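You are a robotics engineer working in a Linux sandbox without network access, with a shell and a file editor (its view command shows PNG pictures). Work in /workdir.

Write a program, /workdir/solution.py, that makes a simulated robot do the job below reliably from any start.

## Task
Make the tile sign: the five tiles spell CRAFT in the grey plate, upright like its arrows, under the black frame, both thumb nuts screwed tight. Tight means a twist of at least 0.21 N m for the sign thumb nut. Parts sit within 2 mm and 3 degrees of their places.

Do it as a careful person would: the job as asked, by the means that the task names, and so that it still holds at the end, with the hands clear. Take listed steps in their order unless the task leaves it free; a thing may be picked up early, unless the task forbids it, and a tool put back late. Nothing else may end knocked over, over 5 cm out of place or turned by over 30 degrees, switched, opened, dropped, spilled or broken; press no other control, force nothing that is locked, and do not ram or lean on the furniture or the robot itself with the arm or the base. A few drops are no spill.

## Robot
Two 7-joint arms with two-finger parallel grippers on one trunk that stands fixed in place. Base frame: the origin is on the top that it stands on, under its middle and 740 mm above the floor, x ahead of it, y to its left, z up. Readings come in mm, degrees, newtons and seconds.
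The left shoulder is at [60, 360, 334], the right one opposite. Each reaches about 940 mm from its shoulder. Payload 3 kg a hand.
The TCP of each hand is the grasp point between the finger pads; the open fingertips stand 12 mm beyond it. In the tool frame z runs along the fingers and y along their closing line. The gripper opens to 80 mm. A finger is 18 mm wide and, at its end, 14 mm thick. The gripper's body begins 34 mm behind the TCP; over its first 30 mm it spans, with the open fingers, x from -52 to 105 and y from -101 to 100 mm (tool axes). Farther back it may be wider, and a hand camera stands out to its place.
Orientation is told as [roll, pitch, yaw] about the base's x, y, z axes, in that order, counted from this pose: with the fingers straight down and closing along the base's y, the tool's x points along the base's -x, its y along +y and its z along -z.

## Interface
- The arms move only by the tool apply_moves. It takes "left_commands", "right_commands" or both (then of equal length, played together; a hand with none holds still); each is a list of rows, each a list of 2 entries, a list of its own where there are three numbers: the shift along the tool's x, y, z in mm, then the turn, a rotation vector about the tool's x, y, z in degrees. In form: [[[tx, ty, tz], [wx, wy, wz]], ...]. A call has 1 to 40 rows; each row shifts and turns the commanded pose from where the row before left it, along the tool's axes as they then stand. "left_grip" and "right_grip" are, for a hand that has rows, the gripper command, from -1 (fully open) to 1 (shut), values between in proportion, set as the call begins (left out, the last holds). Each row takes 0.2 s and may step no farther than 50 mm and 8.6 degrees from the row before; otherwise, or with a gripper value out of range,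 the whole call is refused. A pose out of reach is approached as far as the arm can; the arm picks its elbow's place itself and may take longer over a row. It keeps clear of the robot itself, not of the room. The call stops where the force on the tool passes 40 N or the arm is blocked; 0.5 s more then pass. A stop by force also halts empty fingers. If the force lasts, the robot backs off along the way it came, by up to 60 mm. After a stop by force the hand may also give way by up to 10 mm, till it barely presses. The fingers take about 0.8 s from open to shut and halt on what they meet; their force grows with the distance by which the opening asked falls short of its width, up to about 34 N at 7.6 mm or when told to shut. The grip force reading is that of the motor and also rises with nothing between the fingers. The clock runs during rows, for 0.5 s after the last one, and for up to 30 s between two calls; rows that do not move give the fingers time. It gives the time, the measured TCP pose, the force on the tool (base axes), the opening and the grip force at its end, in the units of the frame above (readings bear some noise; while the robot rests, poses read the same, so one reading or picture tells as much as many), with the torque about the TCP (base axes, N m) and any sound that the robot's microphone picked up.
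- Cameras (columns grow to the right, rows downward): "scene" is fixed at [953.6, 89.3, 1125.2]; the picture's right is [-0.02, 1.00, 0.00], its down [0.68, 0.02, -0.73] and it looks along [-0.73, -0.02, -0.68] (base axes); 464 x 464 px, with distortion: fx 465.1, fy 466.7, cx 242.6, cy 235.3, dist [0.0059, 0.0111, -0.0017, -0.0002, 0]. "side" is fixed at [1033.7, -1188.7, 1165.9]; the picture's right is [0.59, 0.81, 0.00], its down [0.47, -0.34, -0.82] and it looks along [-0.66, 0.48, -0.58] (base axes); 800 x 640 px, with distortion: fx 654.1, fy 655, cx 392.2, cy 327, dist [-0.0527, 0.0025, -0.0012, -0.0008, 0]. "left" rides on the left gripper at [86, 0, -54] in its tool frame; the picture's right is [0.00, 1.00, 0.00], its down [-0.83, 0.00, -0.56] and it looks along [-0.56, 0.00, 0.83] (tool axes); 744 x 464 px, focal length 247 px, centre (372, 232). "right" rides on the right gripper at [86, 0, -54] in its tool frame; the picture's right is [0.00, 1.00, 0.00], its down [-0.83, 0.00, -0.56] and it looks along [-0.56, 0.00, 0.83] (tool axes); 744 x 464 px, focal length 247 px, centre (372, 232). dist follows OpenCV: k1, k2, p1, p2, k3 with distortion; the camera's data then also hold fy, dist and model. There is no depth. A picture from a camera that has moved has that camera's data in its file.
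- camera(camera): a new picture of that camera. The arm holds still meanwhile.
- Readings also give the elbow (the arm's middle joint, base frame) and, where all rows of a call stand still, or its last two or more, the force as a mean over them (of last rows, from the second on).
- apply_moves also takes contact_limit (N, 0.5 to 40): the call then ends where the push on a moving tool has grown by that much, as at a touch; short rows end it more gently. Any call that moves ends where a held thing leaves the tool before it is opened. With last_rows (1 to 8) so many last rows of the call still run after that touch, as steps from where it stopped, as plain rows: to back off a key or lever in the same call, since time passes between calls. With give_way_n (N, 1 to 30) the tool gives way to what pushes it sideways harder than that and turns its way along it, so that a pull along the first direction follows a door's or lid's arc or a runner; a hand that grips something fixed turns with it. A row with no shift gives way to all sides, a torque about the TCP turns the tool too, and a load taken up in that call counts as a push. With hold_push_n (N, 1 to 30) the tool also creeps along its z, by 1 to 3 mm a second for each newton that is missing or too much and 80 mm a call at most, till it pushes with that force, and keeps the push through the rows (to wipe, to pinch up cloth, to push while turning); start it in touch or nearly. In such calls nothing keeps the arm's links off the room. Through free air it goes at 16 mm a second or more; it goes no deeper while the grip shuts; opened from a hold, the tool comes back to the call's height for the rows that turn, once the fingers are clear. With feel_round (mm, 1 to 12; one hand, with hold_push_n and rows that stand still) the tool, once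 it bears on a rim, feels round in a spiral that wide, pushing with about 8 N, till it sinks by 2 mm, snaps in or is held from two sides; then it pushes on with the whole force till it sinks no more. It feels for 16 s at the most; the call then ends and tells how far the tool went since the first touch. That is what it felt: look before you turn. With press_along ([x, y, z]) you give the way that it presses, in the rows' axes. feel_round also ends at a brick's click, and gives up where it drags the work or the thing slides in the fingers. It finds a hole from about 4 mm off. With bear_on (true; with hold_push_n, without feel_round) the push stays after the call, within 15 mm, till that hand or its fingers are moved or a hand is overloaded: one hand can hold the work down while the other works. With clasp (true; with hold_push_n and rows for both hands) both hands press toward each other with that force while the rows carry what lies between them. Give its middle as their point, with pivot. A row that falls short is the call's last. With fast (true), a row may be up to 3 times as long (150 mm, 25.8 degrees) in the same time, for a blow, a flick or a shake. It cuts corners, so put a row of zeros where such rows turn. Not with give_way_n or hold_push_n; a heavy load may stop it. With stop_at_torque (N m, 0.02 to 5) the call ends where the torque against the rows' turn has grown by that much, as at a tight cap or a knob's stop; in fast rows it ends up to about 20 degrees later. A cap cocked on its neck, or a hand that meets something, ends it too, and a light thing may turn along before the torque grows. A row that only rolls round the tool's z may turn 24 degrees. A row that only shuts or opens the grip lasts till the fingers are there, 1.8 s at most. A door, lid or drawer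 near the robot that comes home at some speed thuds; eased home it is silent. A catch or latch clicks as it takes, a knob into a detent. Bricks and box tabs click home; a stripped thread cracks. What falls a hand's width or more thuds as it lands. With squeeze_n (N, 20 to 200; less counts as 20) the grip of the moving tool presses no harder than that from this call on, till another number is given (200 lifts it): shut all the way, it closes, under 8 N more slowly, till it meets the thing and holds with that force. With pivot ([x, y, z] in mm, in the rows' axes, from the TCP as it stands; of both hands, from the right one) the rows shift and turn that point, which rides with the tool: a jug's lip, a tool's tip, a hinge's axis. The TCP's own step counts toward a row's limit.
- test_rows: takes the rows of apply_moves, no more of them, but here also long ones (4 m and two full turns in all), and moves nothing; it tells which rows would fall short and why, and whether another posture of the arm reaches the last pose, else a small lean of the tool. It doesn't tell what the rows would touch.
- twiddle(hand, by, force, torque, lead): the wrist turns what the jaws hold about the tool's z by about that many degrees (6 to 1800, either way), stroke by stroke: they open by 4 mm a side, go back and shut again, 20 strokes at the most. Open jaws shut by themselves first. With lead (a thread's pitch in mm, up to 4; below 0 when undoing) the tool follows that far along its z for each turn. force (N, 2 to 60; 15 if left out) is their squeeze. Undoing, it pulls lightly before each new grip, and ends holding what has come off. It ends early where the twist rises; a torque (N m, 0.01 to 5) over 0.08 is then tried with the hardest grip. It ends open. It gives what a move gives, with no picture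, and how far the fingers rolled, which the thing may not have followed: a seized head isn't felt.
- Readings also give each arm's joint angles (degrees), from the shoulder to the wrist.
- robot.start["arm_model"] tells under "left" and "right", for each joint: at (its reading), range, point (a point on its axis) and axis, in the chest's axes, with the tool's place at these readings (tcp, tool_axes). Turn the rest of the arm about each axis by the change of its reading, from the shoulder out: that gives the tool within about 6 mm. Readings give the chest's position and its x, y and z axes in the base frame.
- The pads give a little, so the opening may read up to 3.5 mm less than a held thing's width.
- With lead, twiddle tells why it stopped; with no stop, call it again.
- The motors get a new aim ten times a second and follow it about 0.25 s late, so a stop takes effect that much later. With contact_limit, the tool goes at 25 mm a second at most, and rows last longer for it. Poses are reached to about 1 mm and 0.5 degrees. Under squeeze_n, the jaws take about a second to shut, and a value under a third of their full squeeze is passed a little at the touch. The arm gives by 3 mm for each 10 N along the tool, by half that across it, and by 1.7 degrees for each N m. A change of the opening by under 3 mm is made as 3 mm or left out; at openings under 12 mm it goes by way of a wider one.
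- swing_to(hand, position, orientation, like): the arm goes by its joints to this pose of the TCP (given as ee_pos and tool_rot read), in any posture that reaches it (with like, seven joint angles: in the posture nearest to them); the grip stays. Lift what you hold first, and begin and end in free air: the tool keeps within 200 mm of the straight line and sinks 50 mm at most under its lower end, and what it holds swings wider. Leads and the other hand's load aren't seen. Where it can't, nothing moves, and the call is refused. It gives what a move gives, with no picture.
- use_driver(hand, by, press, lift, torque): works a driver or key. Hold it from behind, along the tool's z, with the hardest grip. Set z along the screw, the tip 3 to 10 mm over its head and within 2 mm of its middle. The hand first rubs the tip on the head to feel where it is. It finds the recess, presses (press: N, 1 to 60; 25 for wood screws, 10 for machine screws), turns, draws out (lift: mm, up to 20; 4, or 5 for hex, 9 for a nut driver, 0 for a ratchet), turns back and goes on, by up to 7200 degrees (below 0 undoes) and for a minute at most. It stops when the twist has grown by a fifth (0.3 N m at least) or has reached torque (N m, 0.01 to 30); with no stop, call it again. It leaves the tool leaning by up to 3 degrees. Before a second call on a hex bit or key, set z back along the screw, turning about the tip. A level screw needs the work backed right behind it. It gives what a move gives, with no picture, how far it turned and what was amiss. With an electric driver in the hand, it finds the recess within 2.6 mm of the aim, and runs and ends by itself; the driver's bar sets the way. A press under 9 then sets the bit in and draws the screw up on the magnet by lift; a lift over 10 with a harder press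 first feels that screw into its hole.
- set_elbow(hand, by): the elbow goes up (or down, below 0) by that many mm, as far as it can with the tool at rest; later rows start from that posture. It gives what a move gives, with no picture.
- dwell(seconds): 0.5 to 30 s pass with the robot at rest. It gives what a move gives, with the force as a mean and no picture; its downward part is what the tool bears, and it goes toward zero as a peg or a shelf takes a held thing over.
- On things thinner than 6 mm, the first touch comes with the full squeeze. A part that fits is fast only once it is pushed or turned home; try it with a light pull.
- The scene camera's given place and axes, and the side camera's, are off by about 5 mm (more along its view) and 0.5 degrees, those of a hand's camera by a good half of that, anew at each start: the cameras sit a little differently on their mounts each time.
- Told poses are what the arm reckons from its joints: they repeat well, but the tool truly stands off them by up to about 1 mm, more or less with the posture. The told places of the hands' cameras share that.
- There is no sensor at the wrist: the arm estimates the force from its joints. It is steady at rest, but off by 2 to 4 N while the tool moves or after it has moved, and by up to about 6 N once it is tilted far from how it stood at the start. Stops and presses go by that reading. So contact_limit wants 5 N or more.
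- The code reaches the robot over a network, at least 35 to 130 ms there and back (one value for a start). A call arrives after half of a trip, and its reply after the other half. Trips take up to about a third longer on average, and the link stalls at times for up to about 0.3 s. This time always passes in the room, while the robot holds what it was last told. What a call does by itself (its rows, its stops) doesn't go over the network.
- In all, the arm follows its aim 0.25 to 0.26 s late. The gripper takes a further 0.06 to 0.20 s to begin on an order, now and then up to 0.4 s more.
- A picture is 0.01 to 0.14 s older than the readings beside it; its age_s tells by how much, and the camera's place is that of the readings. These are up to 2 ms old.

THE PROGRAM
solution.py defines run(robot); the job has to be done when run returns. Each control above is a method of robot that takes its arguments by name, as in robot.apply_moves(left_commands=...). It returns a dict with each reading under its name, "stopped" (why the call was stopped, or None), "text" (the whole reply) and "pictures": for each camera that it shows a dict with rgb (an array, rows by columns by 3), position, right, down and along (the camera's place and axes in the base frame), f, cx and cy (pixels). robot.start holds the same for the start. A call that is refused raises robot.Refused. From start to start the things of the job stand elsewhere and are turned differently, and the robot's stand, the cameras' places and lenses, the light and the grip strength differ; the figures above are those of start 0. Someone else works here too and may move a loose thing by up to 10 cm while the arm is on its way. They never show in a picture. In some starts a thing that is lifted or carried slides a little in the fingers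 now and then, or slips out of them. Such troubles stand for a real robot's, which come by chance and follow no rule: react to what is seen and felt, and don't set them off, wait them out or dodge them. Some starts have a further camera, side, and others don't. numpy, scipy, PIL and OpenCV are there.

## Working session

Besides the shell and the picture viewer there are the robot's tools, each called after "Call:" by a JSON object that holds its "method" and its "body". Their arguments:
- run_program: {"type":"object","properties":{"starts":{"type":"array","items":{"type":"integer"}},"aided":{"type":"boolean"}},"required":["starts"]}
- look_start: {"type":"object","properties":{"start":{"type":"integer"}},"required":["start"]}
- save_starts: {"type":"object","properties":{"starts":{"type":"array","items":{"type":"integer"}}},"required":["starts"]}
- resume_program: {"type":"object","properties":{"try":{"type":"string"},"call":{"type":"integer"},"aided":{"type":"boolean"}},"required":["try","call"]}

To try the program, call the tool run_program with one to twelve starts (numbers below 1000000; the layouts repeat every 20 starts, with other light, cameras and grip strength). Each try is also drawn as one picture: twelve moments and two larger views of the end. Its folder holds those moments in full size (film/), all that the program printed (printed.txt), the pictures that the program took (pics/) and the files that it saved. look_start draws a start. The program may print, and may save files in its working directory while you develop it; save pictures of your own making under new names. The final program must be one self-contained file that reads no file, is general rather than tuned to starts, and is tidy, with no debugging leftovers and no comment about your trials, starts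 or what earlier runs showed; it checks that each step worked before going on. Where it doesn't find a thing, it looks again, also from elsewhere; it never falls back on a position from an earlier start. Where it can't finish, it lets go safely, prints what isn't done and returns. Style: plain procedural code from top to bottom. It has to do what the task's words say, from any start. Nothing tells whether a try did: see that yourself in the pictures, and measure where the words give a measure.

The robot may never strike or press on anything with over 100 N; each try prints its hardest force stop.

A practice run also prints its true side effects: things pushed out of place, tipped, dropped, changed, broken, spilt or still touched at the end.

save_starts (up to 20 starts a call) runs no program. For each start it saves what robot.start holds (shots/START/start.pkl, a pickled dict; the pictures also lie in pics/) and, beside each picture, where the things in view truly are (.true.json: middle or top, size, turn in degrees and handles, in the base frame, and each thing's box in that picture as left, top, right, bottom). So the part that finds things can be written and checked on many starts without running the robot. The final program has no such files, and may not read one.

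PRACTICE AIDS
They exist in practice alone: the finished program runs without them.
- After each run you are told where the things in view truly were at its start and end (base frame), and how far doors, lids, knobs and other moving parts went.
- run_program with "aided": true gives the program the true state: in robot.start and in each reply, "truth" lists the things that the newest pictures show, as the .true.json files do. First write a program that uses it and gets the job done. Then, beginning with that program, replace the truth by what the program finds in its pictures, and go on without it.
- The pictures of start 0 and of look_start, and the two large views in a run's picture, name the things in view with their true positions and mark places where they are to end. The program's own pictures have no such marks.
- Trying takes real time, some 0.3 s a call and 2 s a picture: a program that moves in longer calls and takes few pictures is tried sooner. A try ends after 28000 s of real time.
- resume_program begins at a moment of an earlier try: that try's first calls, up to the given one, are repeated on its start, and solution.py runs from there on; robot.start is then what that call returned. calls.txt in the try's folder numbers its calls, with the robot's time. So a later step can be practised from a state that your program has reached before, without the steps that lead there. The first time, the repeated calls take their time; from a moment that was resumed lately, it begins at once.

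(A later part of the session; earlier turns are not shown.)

View /workdir/v/cs_a.png

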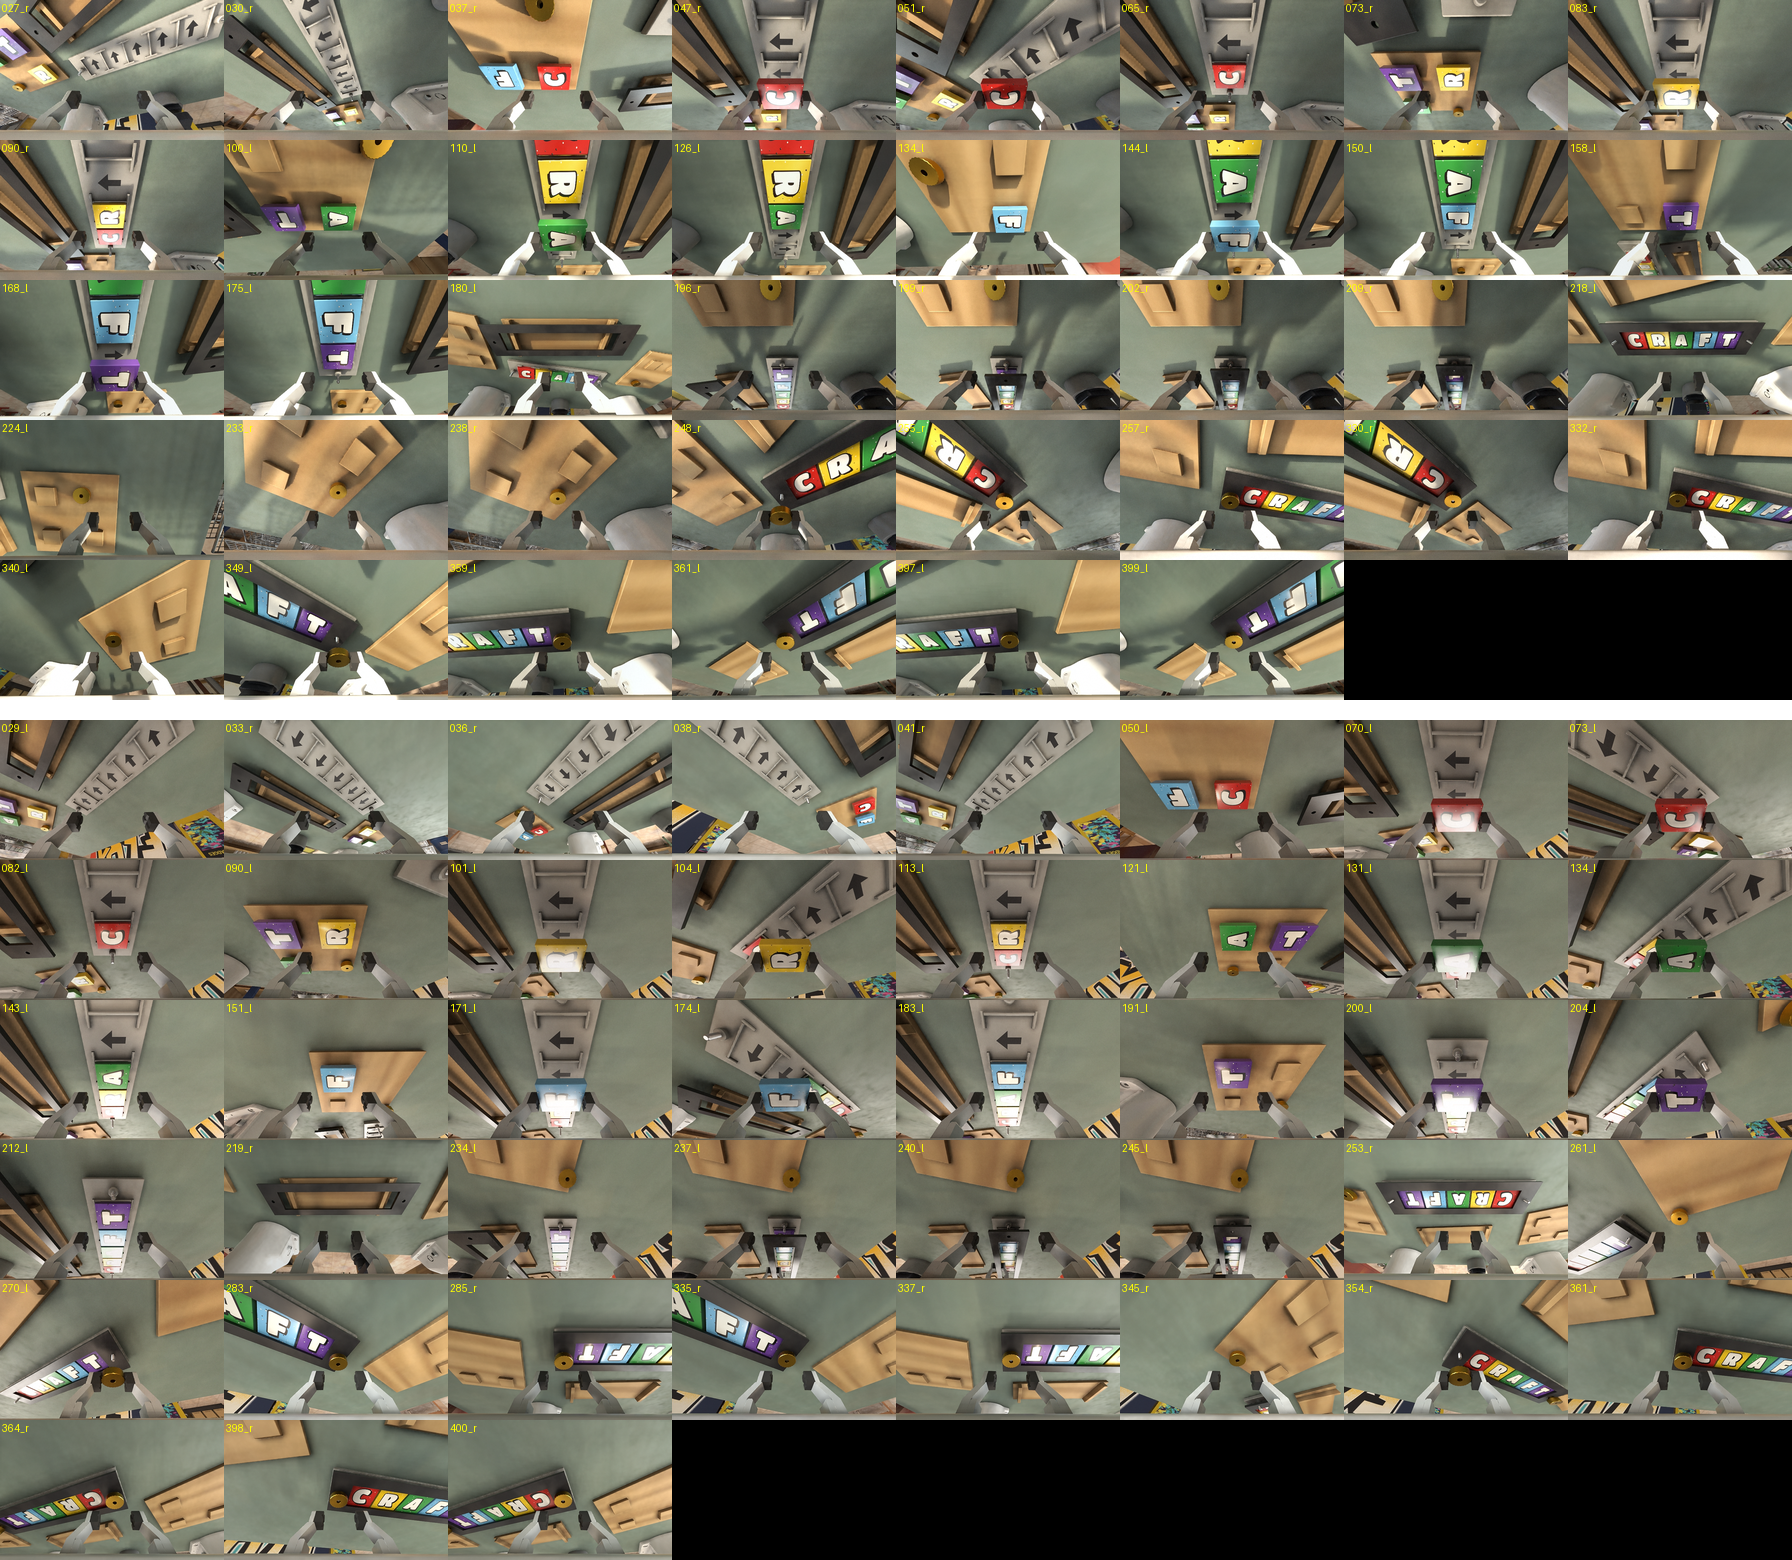

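View /workdir/v/cs_b.png

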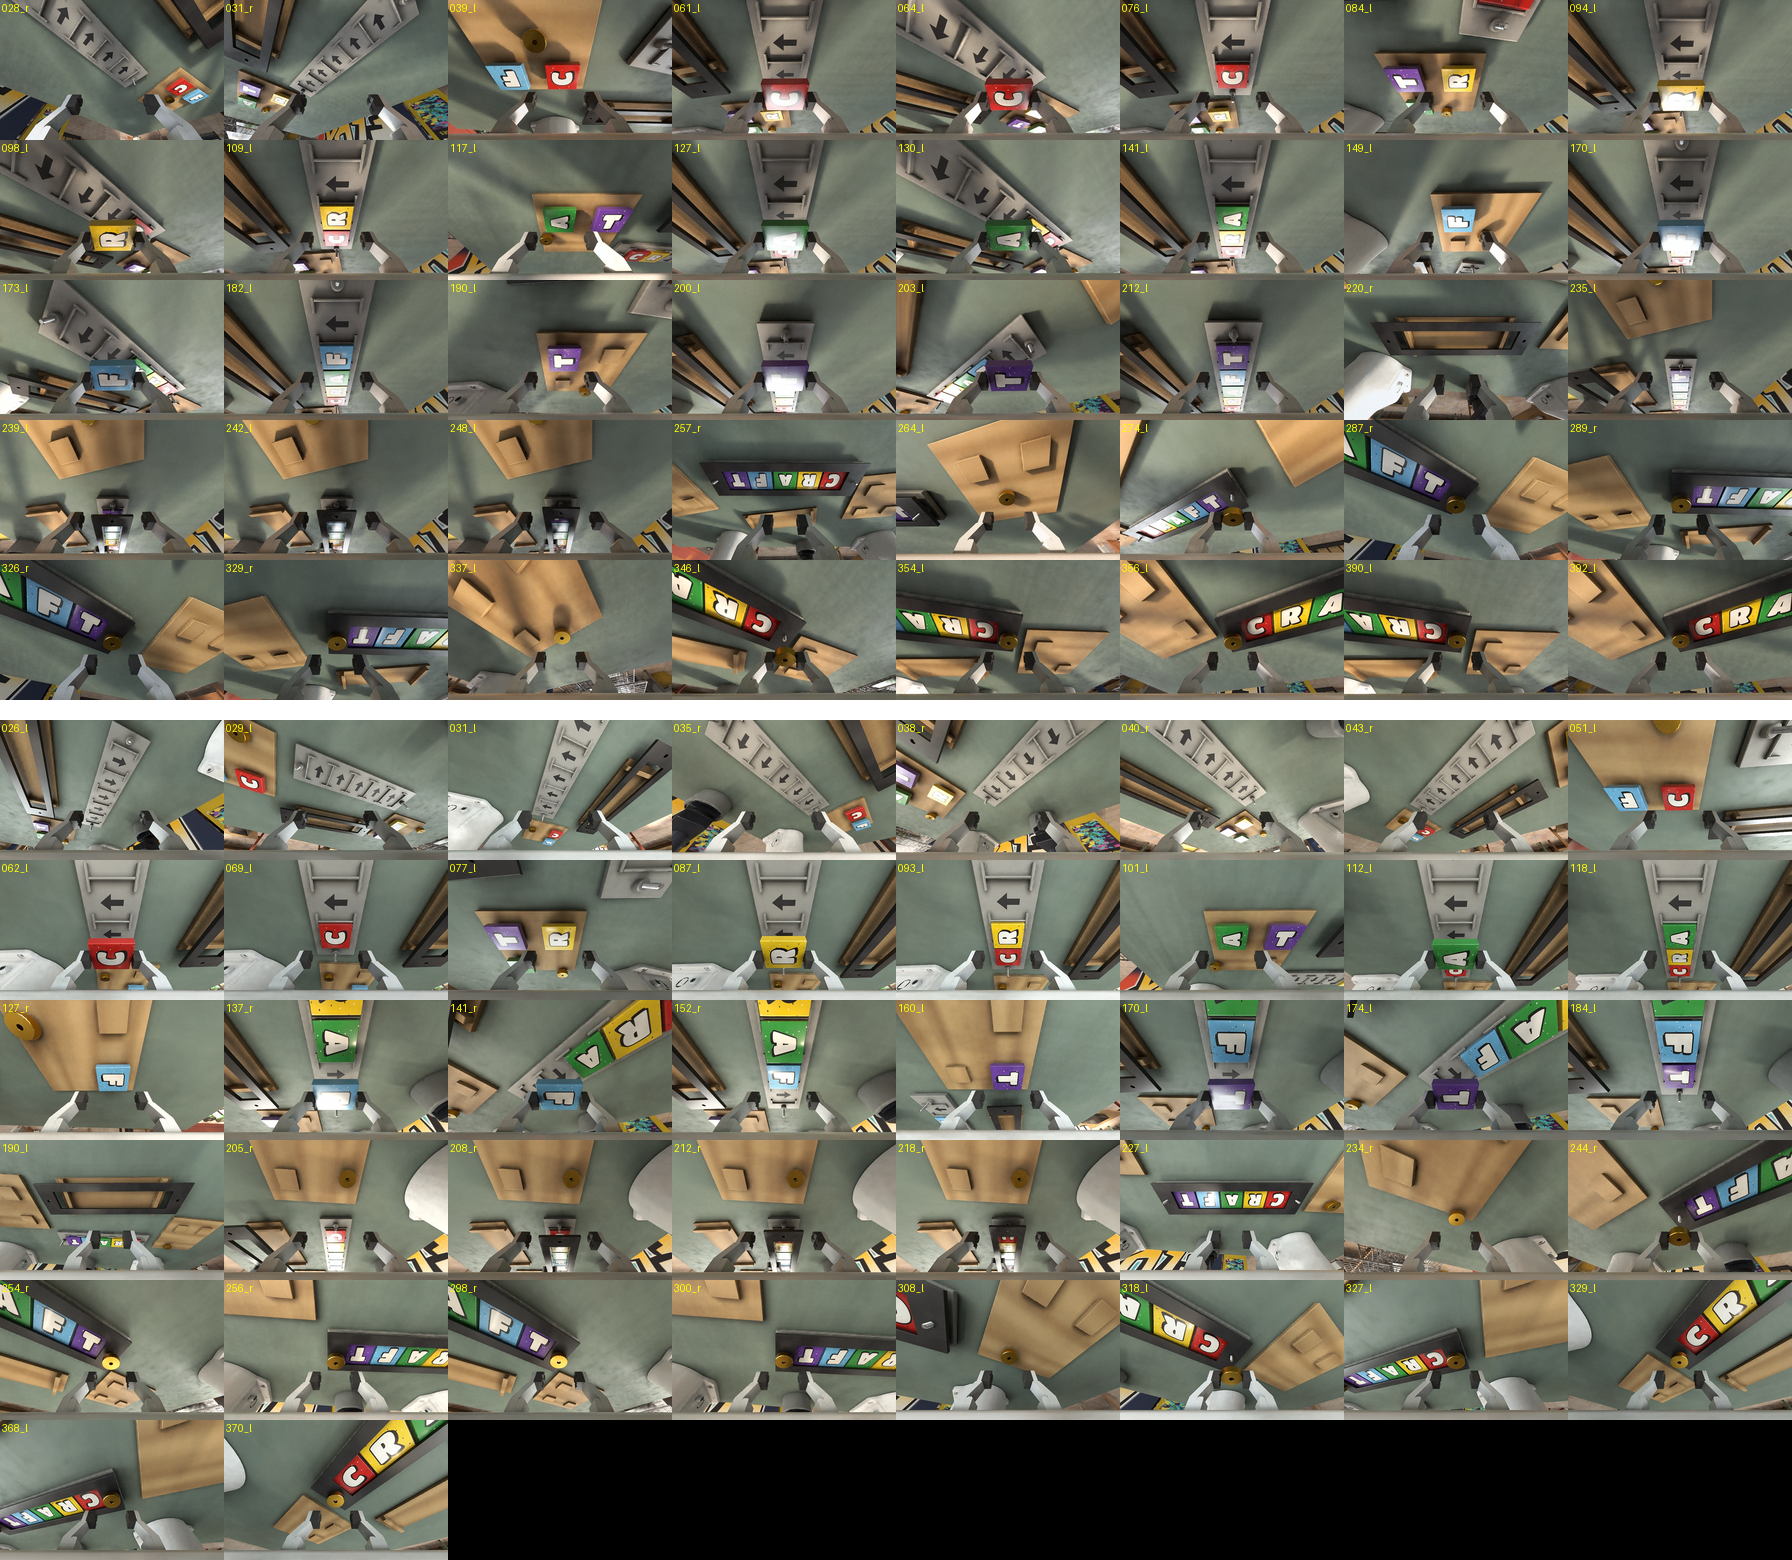

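View /workdir/v/cs_c.png

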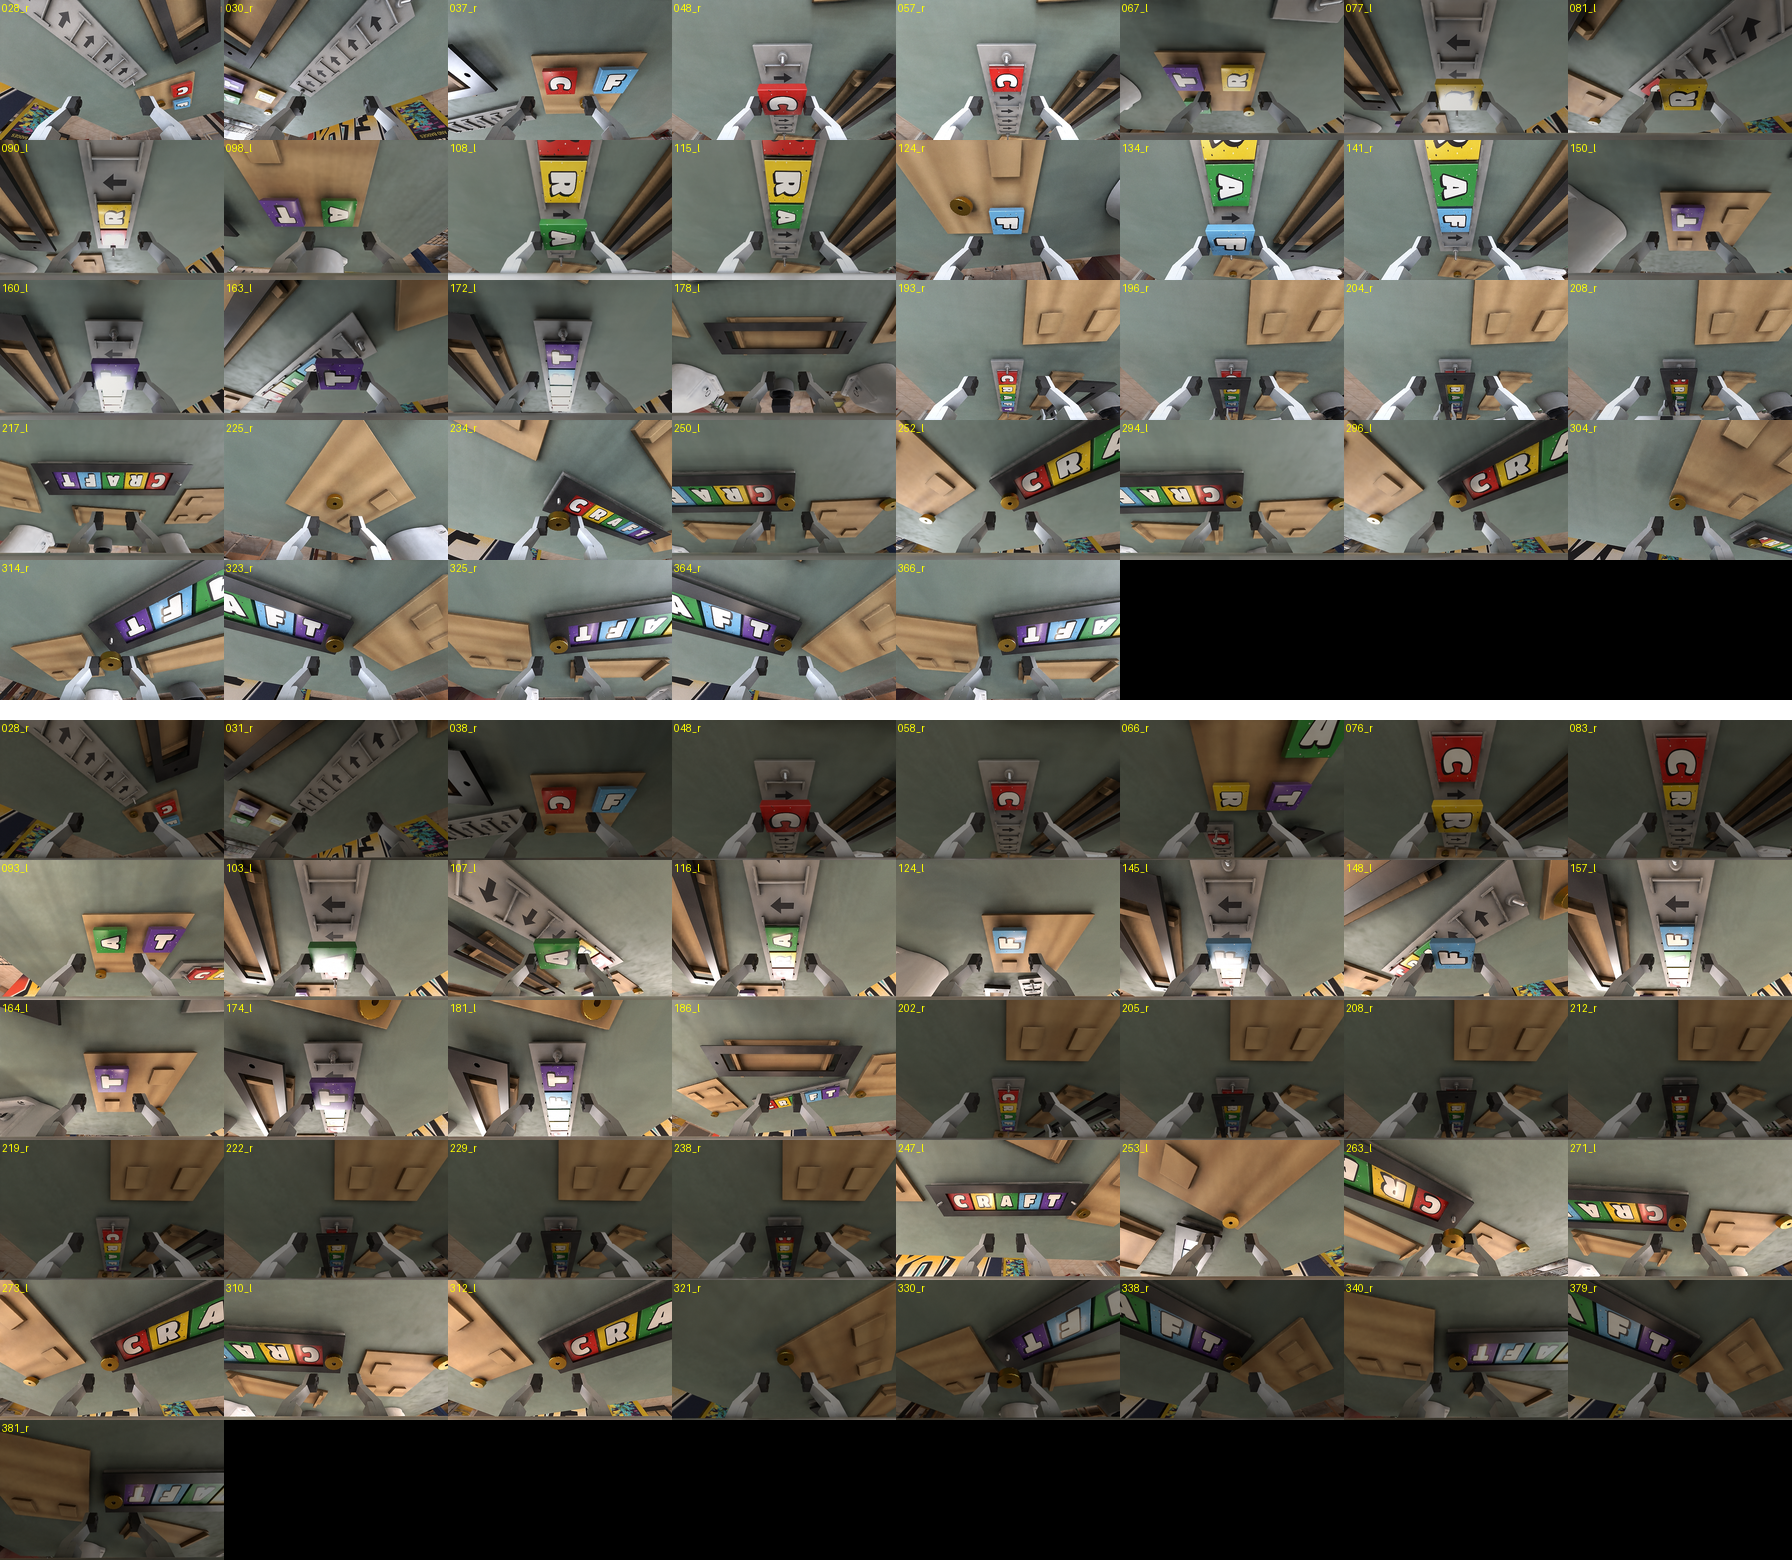

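```bash
cd /workdir && cmp solution.py runs/055_start617/solution.py && echo "identical to the tested file"; sed -n 1,25p solution.py | cut -c1-130; grep -n "#" solution.py | grep -v '"[ .#]*"' | cut -c1-120 | head -30; grep -n -i "print(\|trial\|debug\|earlier\|import " solution.py | cut -c1-140
python3 - <<'EOF'
import ast,re
src=open('/workdir/solution.py').read(); t=ast.parse(src)
names=[n.name for n in t.body if isinstance(n,ast.FunctionDef)]
for n in t.body:
    if isinstance(n,ast.Assign):
        names+=[x.id for tg in n.targets for x in ast.walk(tg) if isinstance(x,ast.Name)]
print('unused:',[n for n in names if len(re.findall(r'\b'+n+r'\b',src))<2])
EOF
```

```text
identical to the tested file
"""Makes the tile sign: five letter tiles into the plate, the frame over them, two thumb nuts tight.

Things are found by matching their edges in the pictures of the hand cameras. Lengths are in mm, angles in
degrees, and a pose is a 4 x 4 matrix in the base frame. A part's origin is the middle of its top face.
"""
import itertools

import cv2
import numpy as np
from scipy.spatial.transform import Rotation

# ---------------------------------------------------------------- the parts

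WORD = "CRAFT"
PITCH = 58.0
PLATE_TOP = 11.0
TILE_HALF, TILE_THICK = 26.7, 10.0
FRAME_THICK, RAIL_MIDDLE, RAIL_WIDTH, WINDOW = 6.0, 33.2, 18.2, (140.1, 24.15)
STUD_AT, STUD_TOP = 160.0, 39.0
NUT_RADIUS, NUT_DISC, NUT_HEIGHT = 14.35, 9.9, 15.0
NUTS = ("first nut", "second nut")
PARTS = (*WORD, "frame", *NUTS)
HUES = {"C": 0, "R": 52, "A": 125, "F": 203, "T": 273}
ARROW = [(0, 16.7), (-11.8, 1.6), (-4.25, 1.6), (-4.25, -17), (4.25, -17), (4.25, 1.6), (11.8, 1.6)]
LETTERS = {
12:# ---------------------------------------------------------------- the parts
49:# ---------------------------------------------------------------- poses
94:# ---------------------------------------------------------------- edge models
168:# ---------------------------------------------------------------- pictures
349:# ---------------------------------------------------------------- the arms
645:# ---------------------------------------------------------------- finding things
838:# ---------------------------------------------------------------- picking up
1084:# ---------------------------------------------------------------- putting down
1278:# ---------------------------------------------------------------- the nuts
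1435:# ---------------------------------------------------------------- the job
6:import itertools
8:import cv2
9:import numpy as np
10:from scipy.spatial.transform import Rotation
1494:        print("A call was refused:", refusal)
1501:    print("Not done: " + ", ".join(left) if left else "The sign is made.")
unused: []
```

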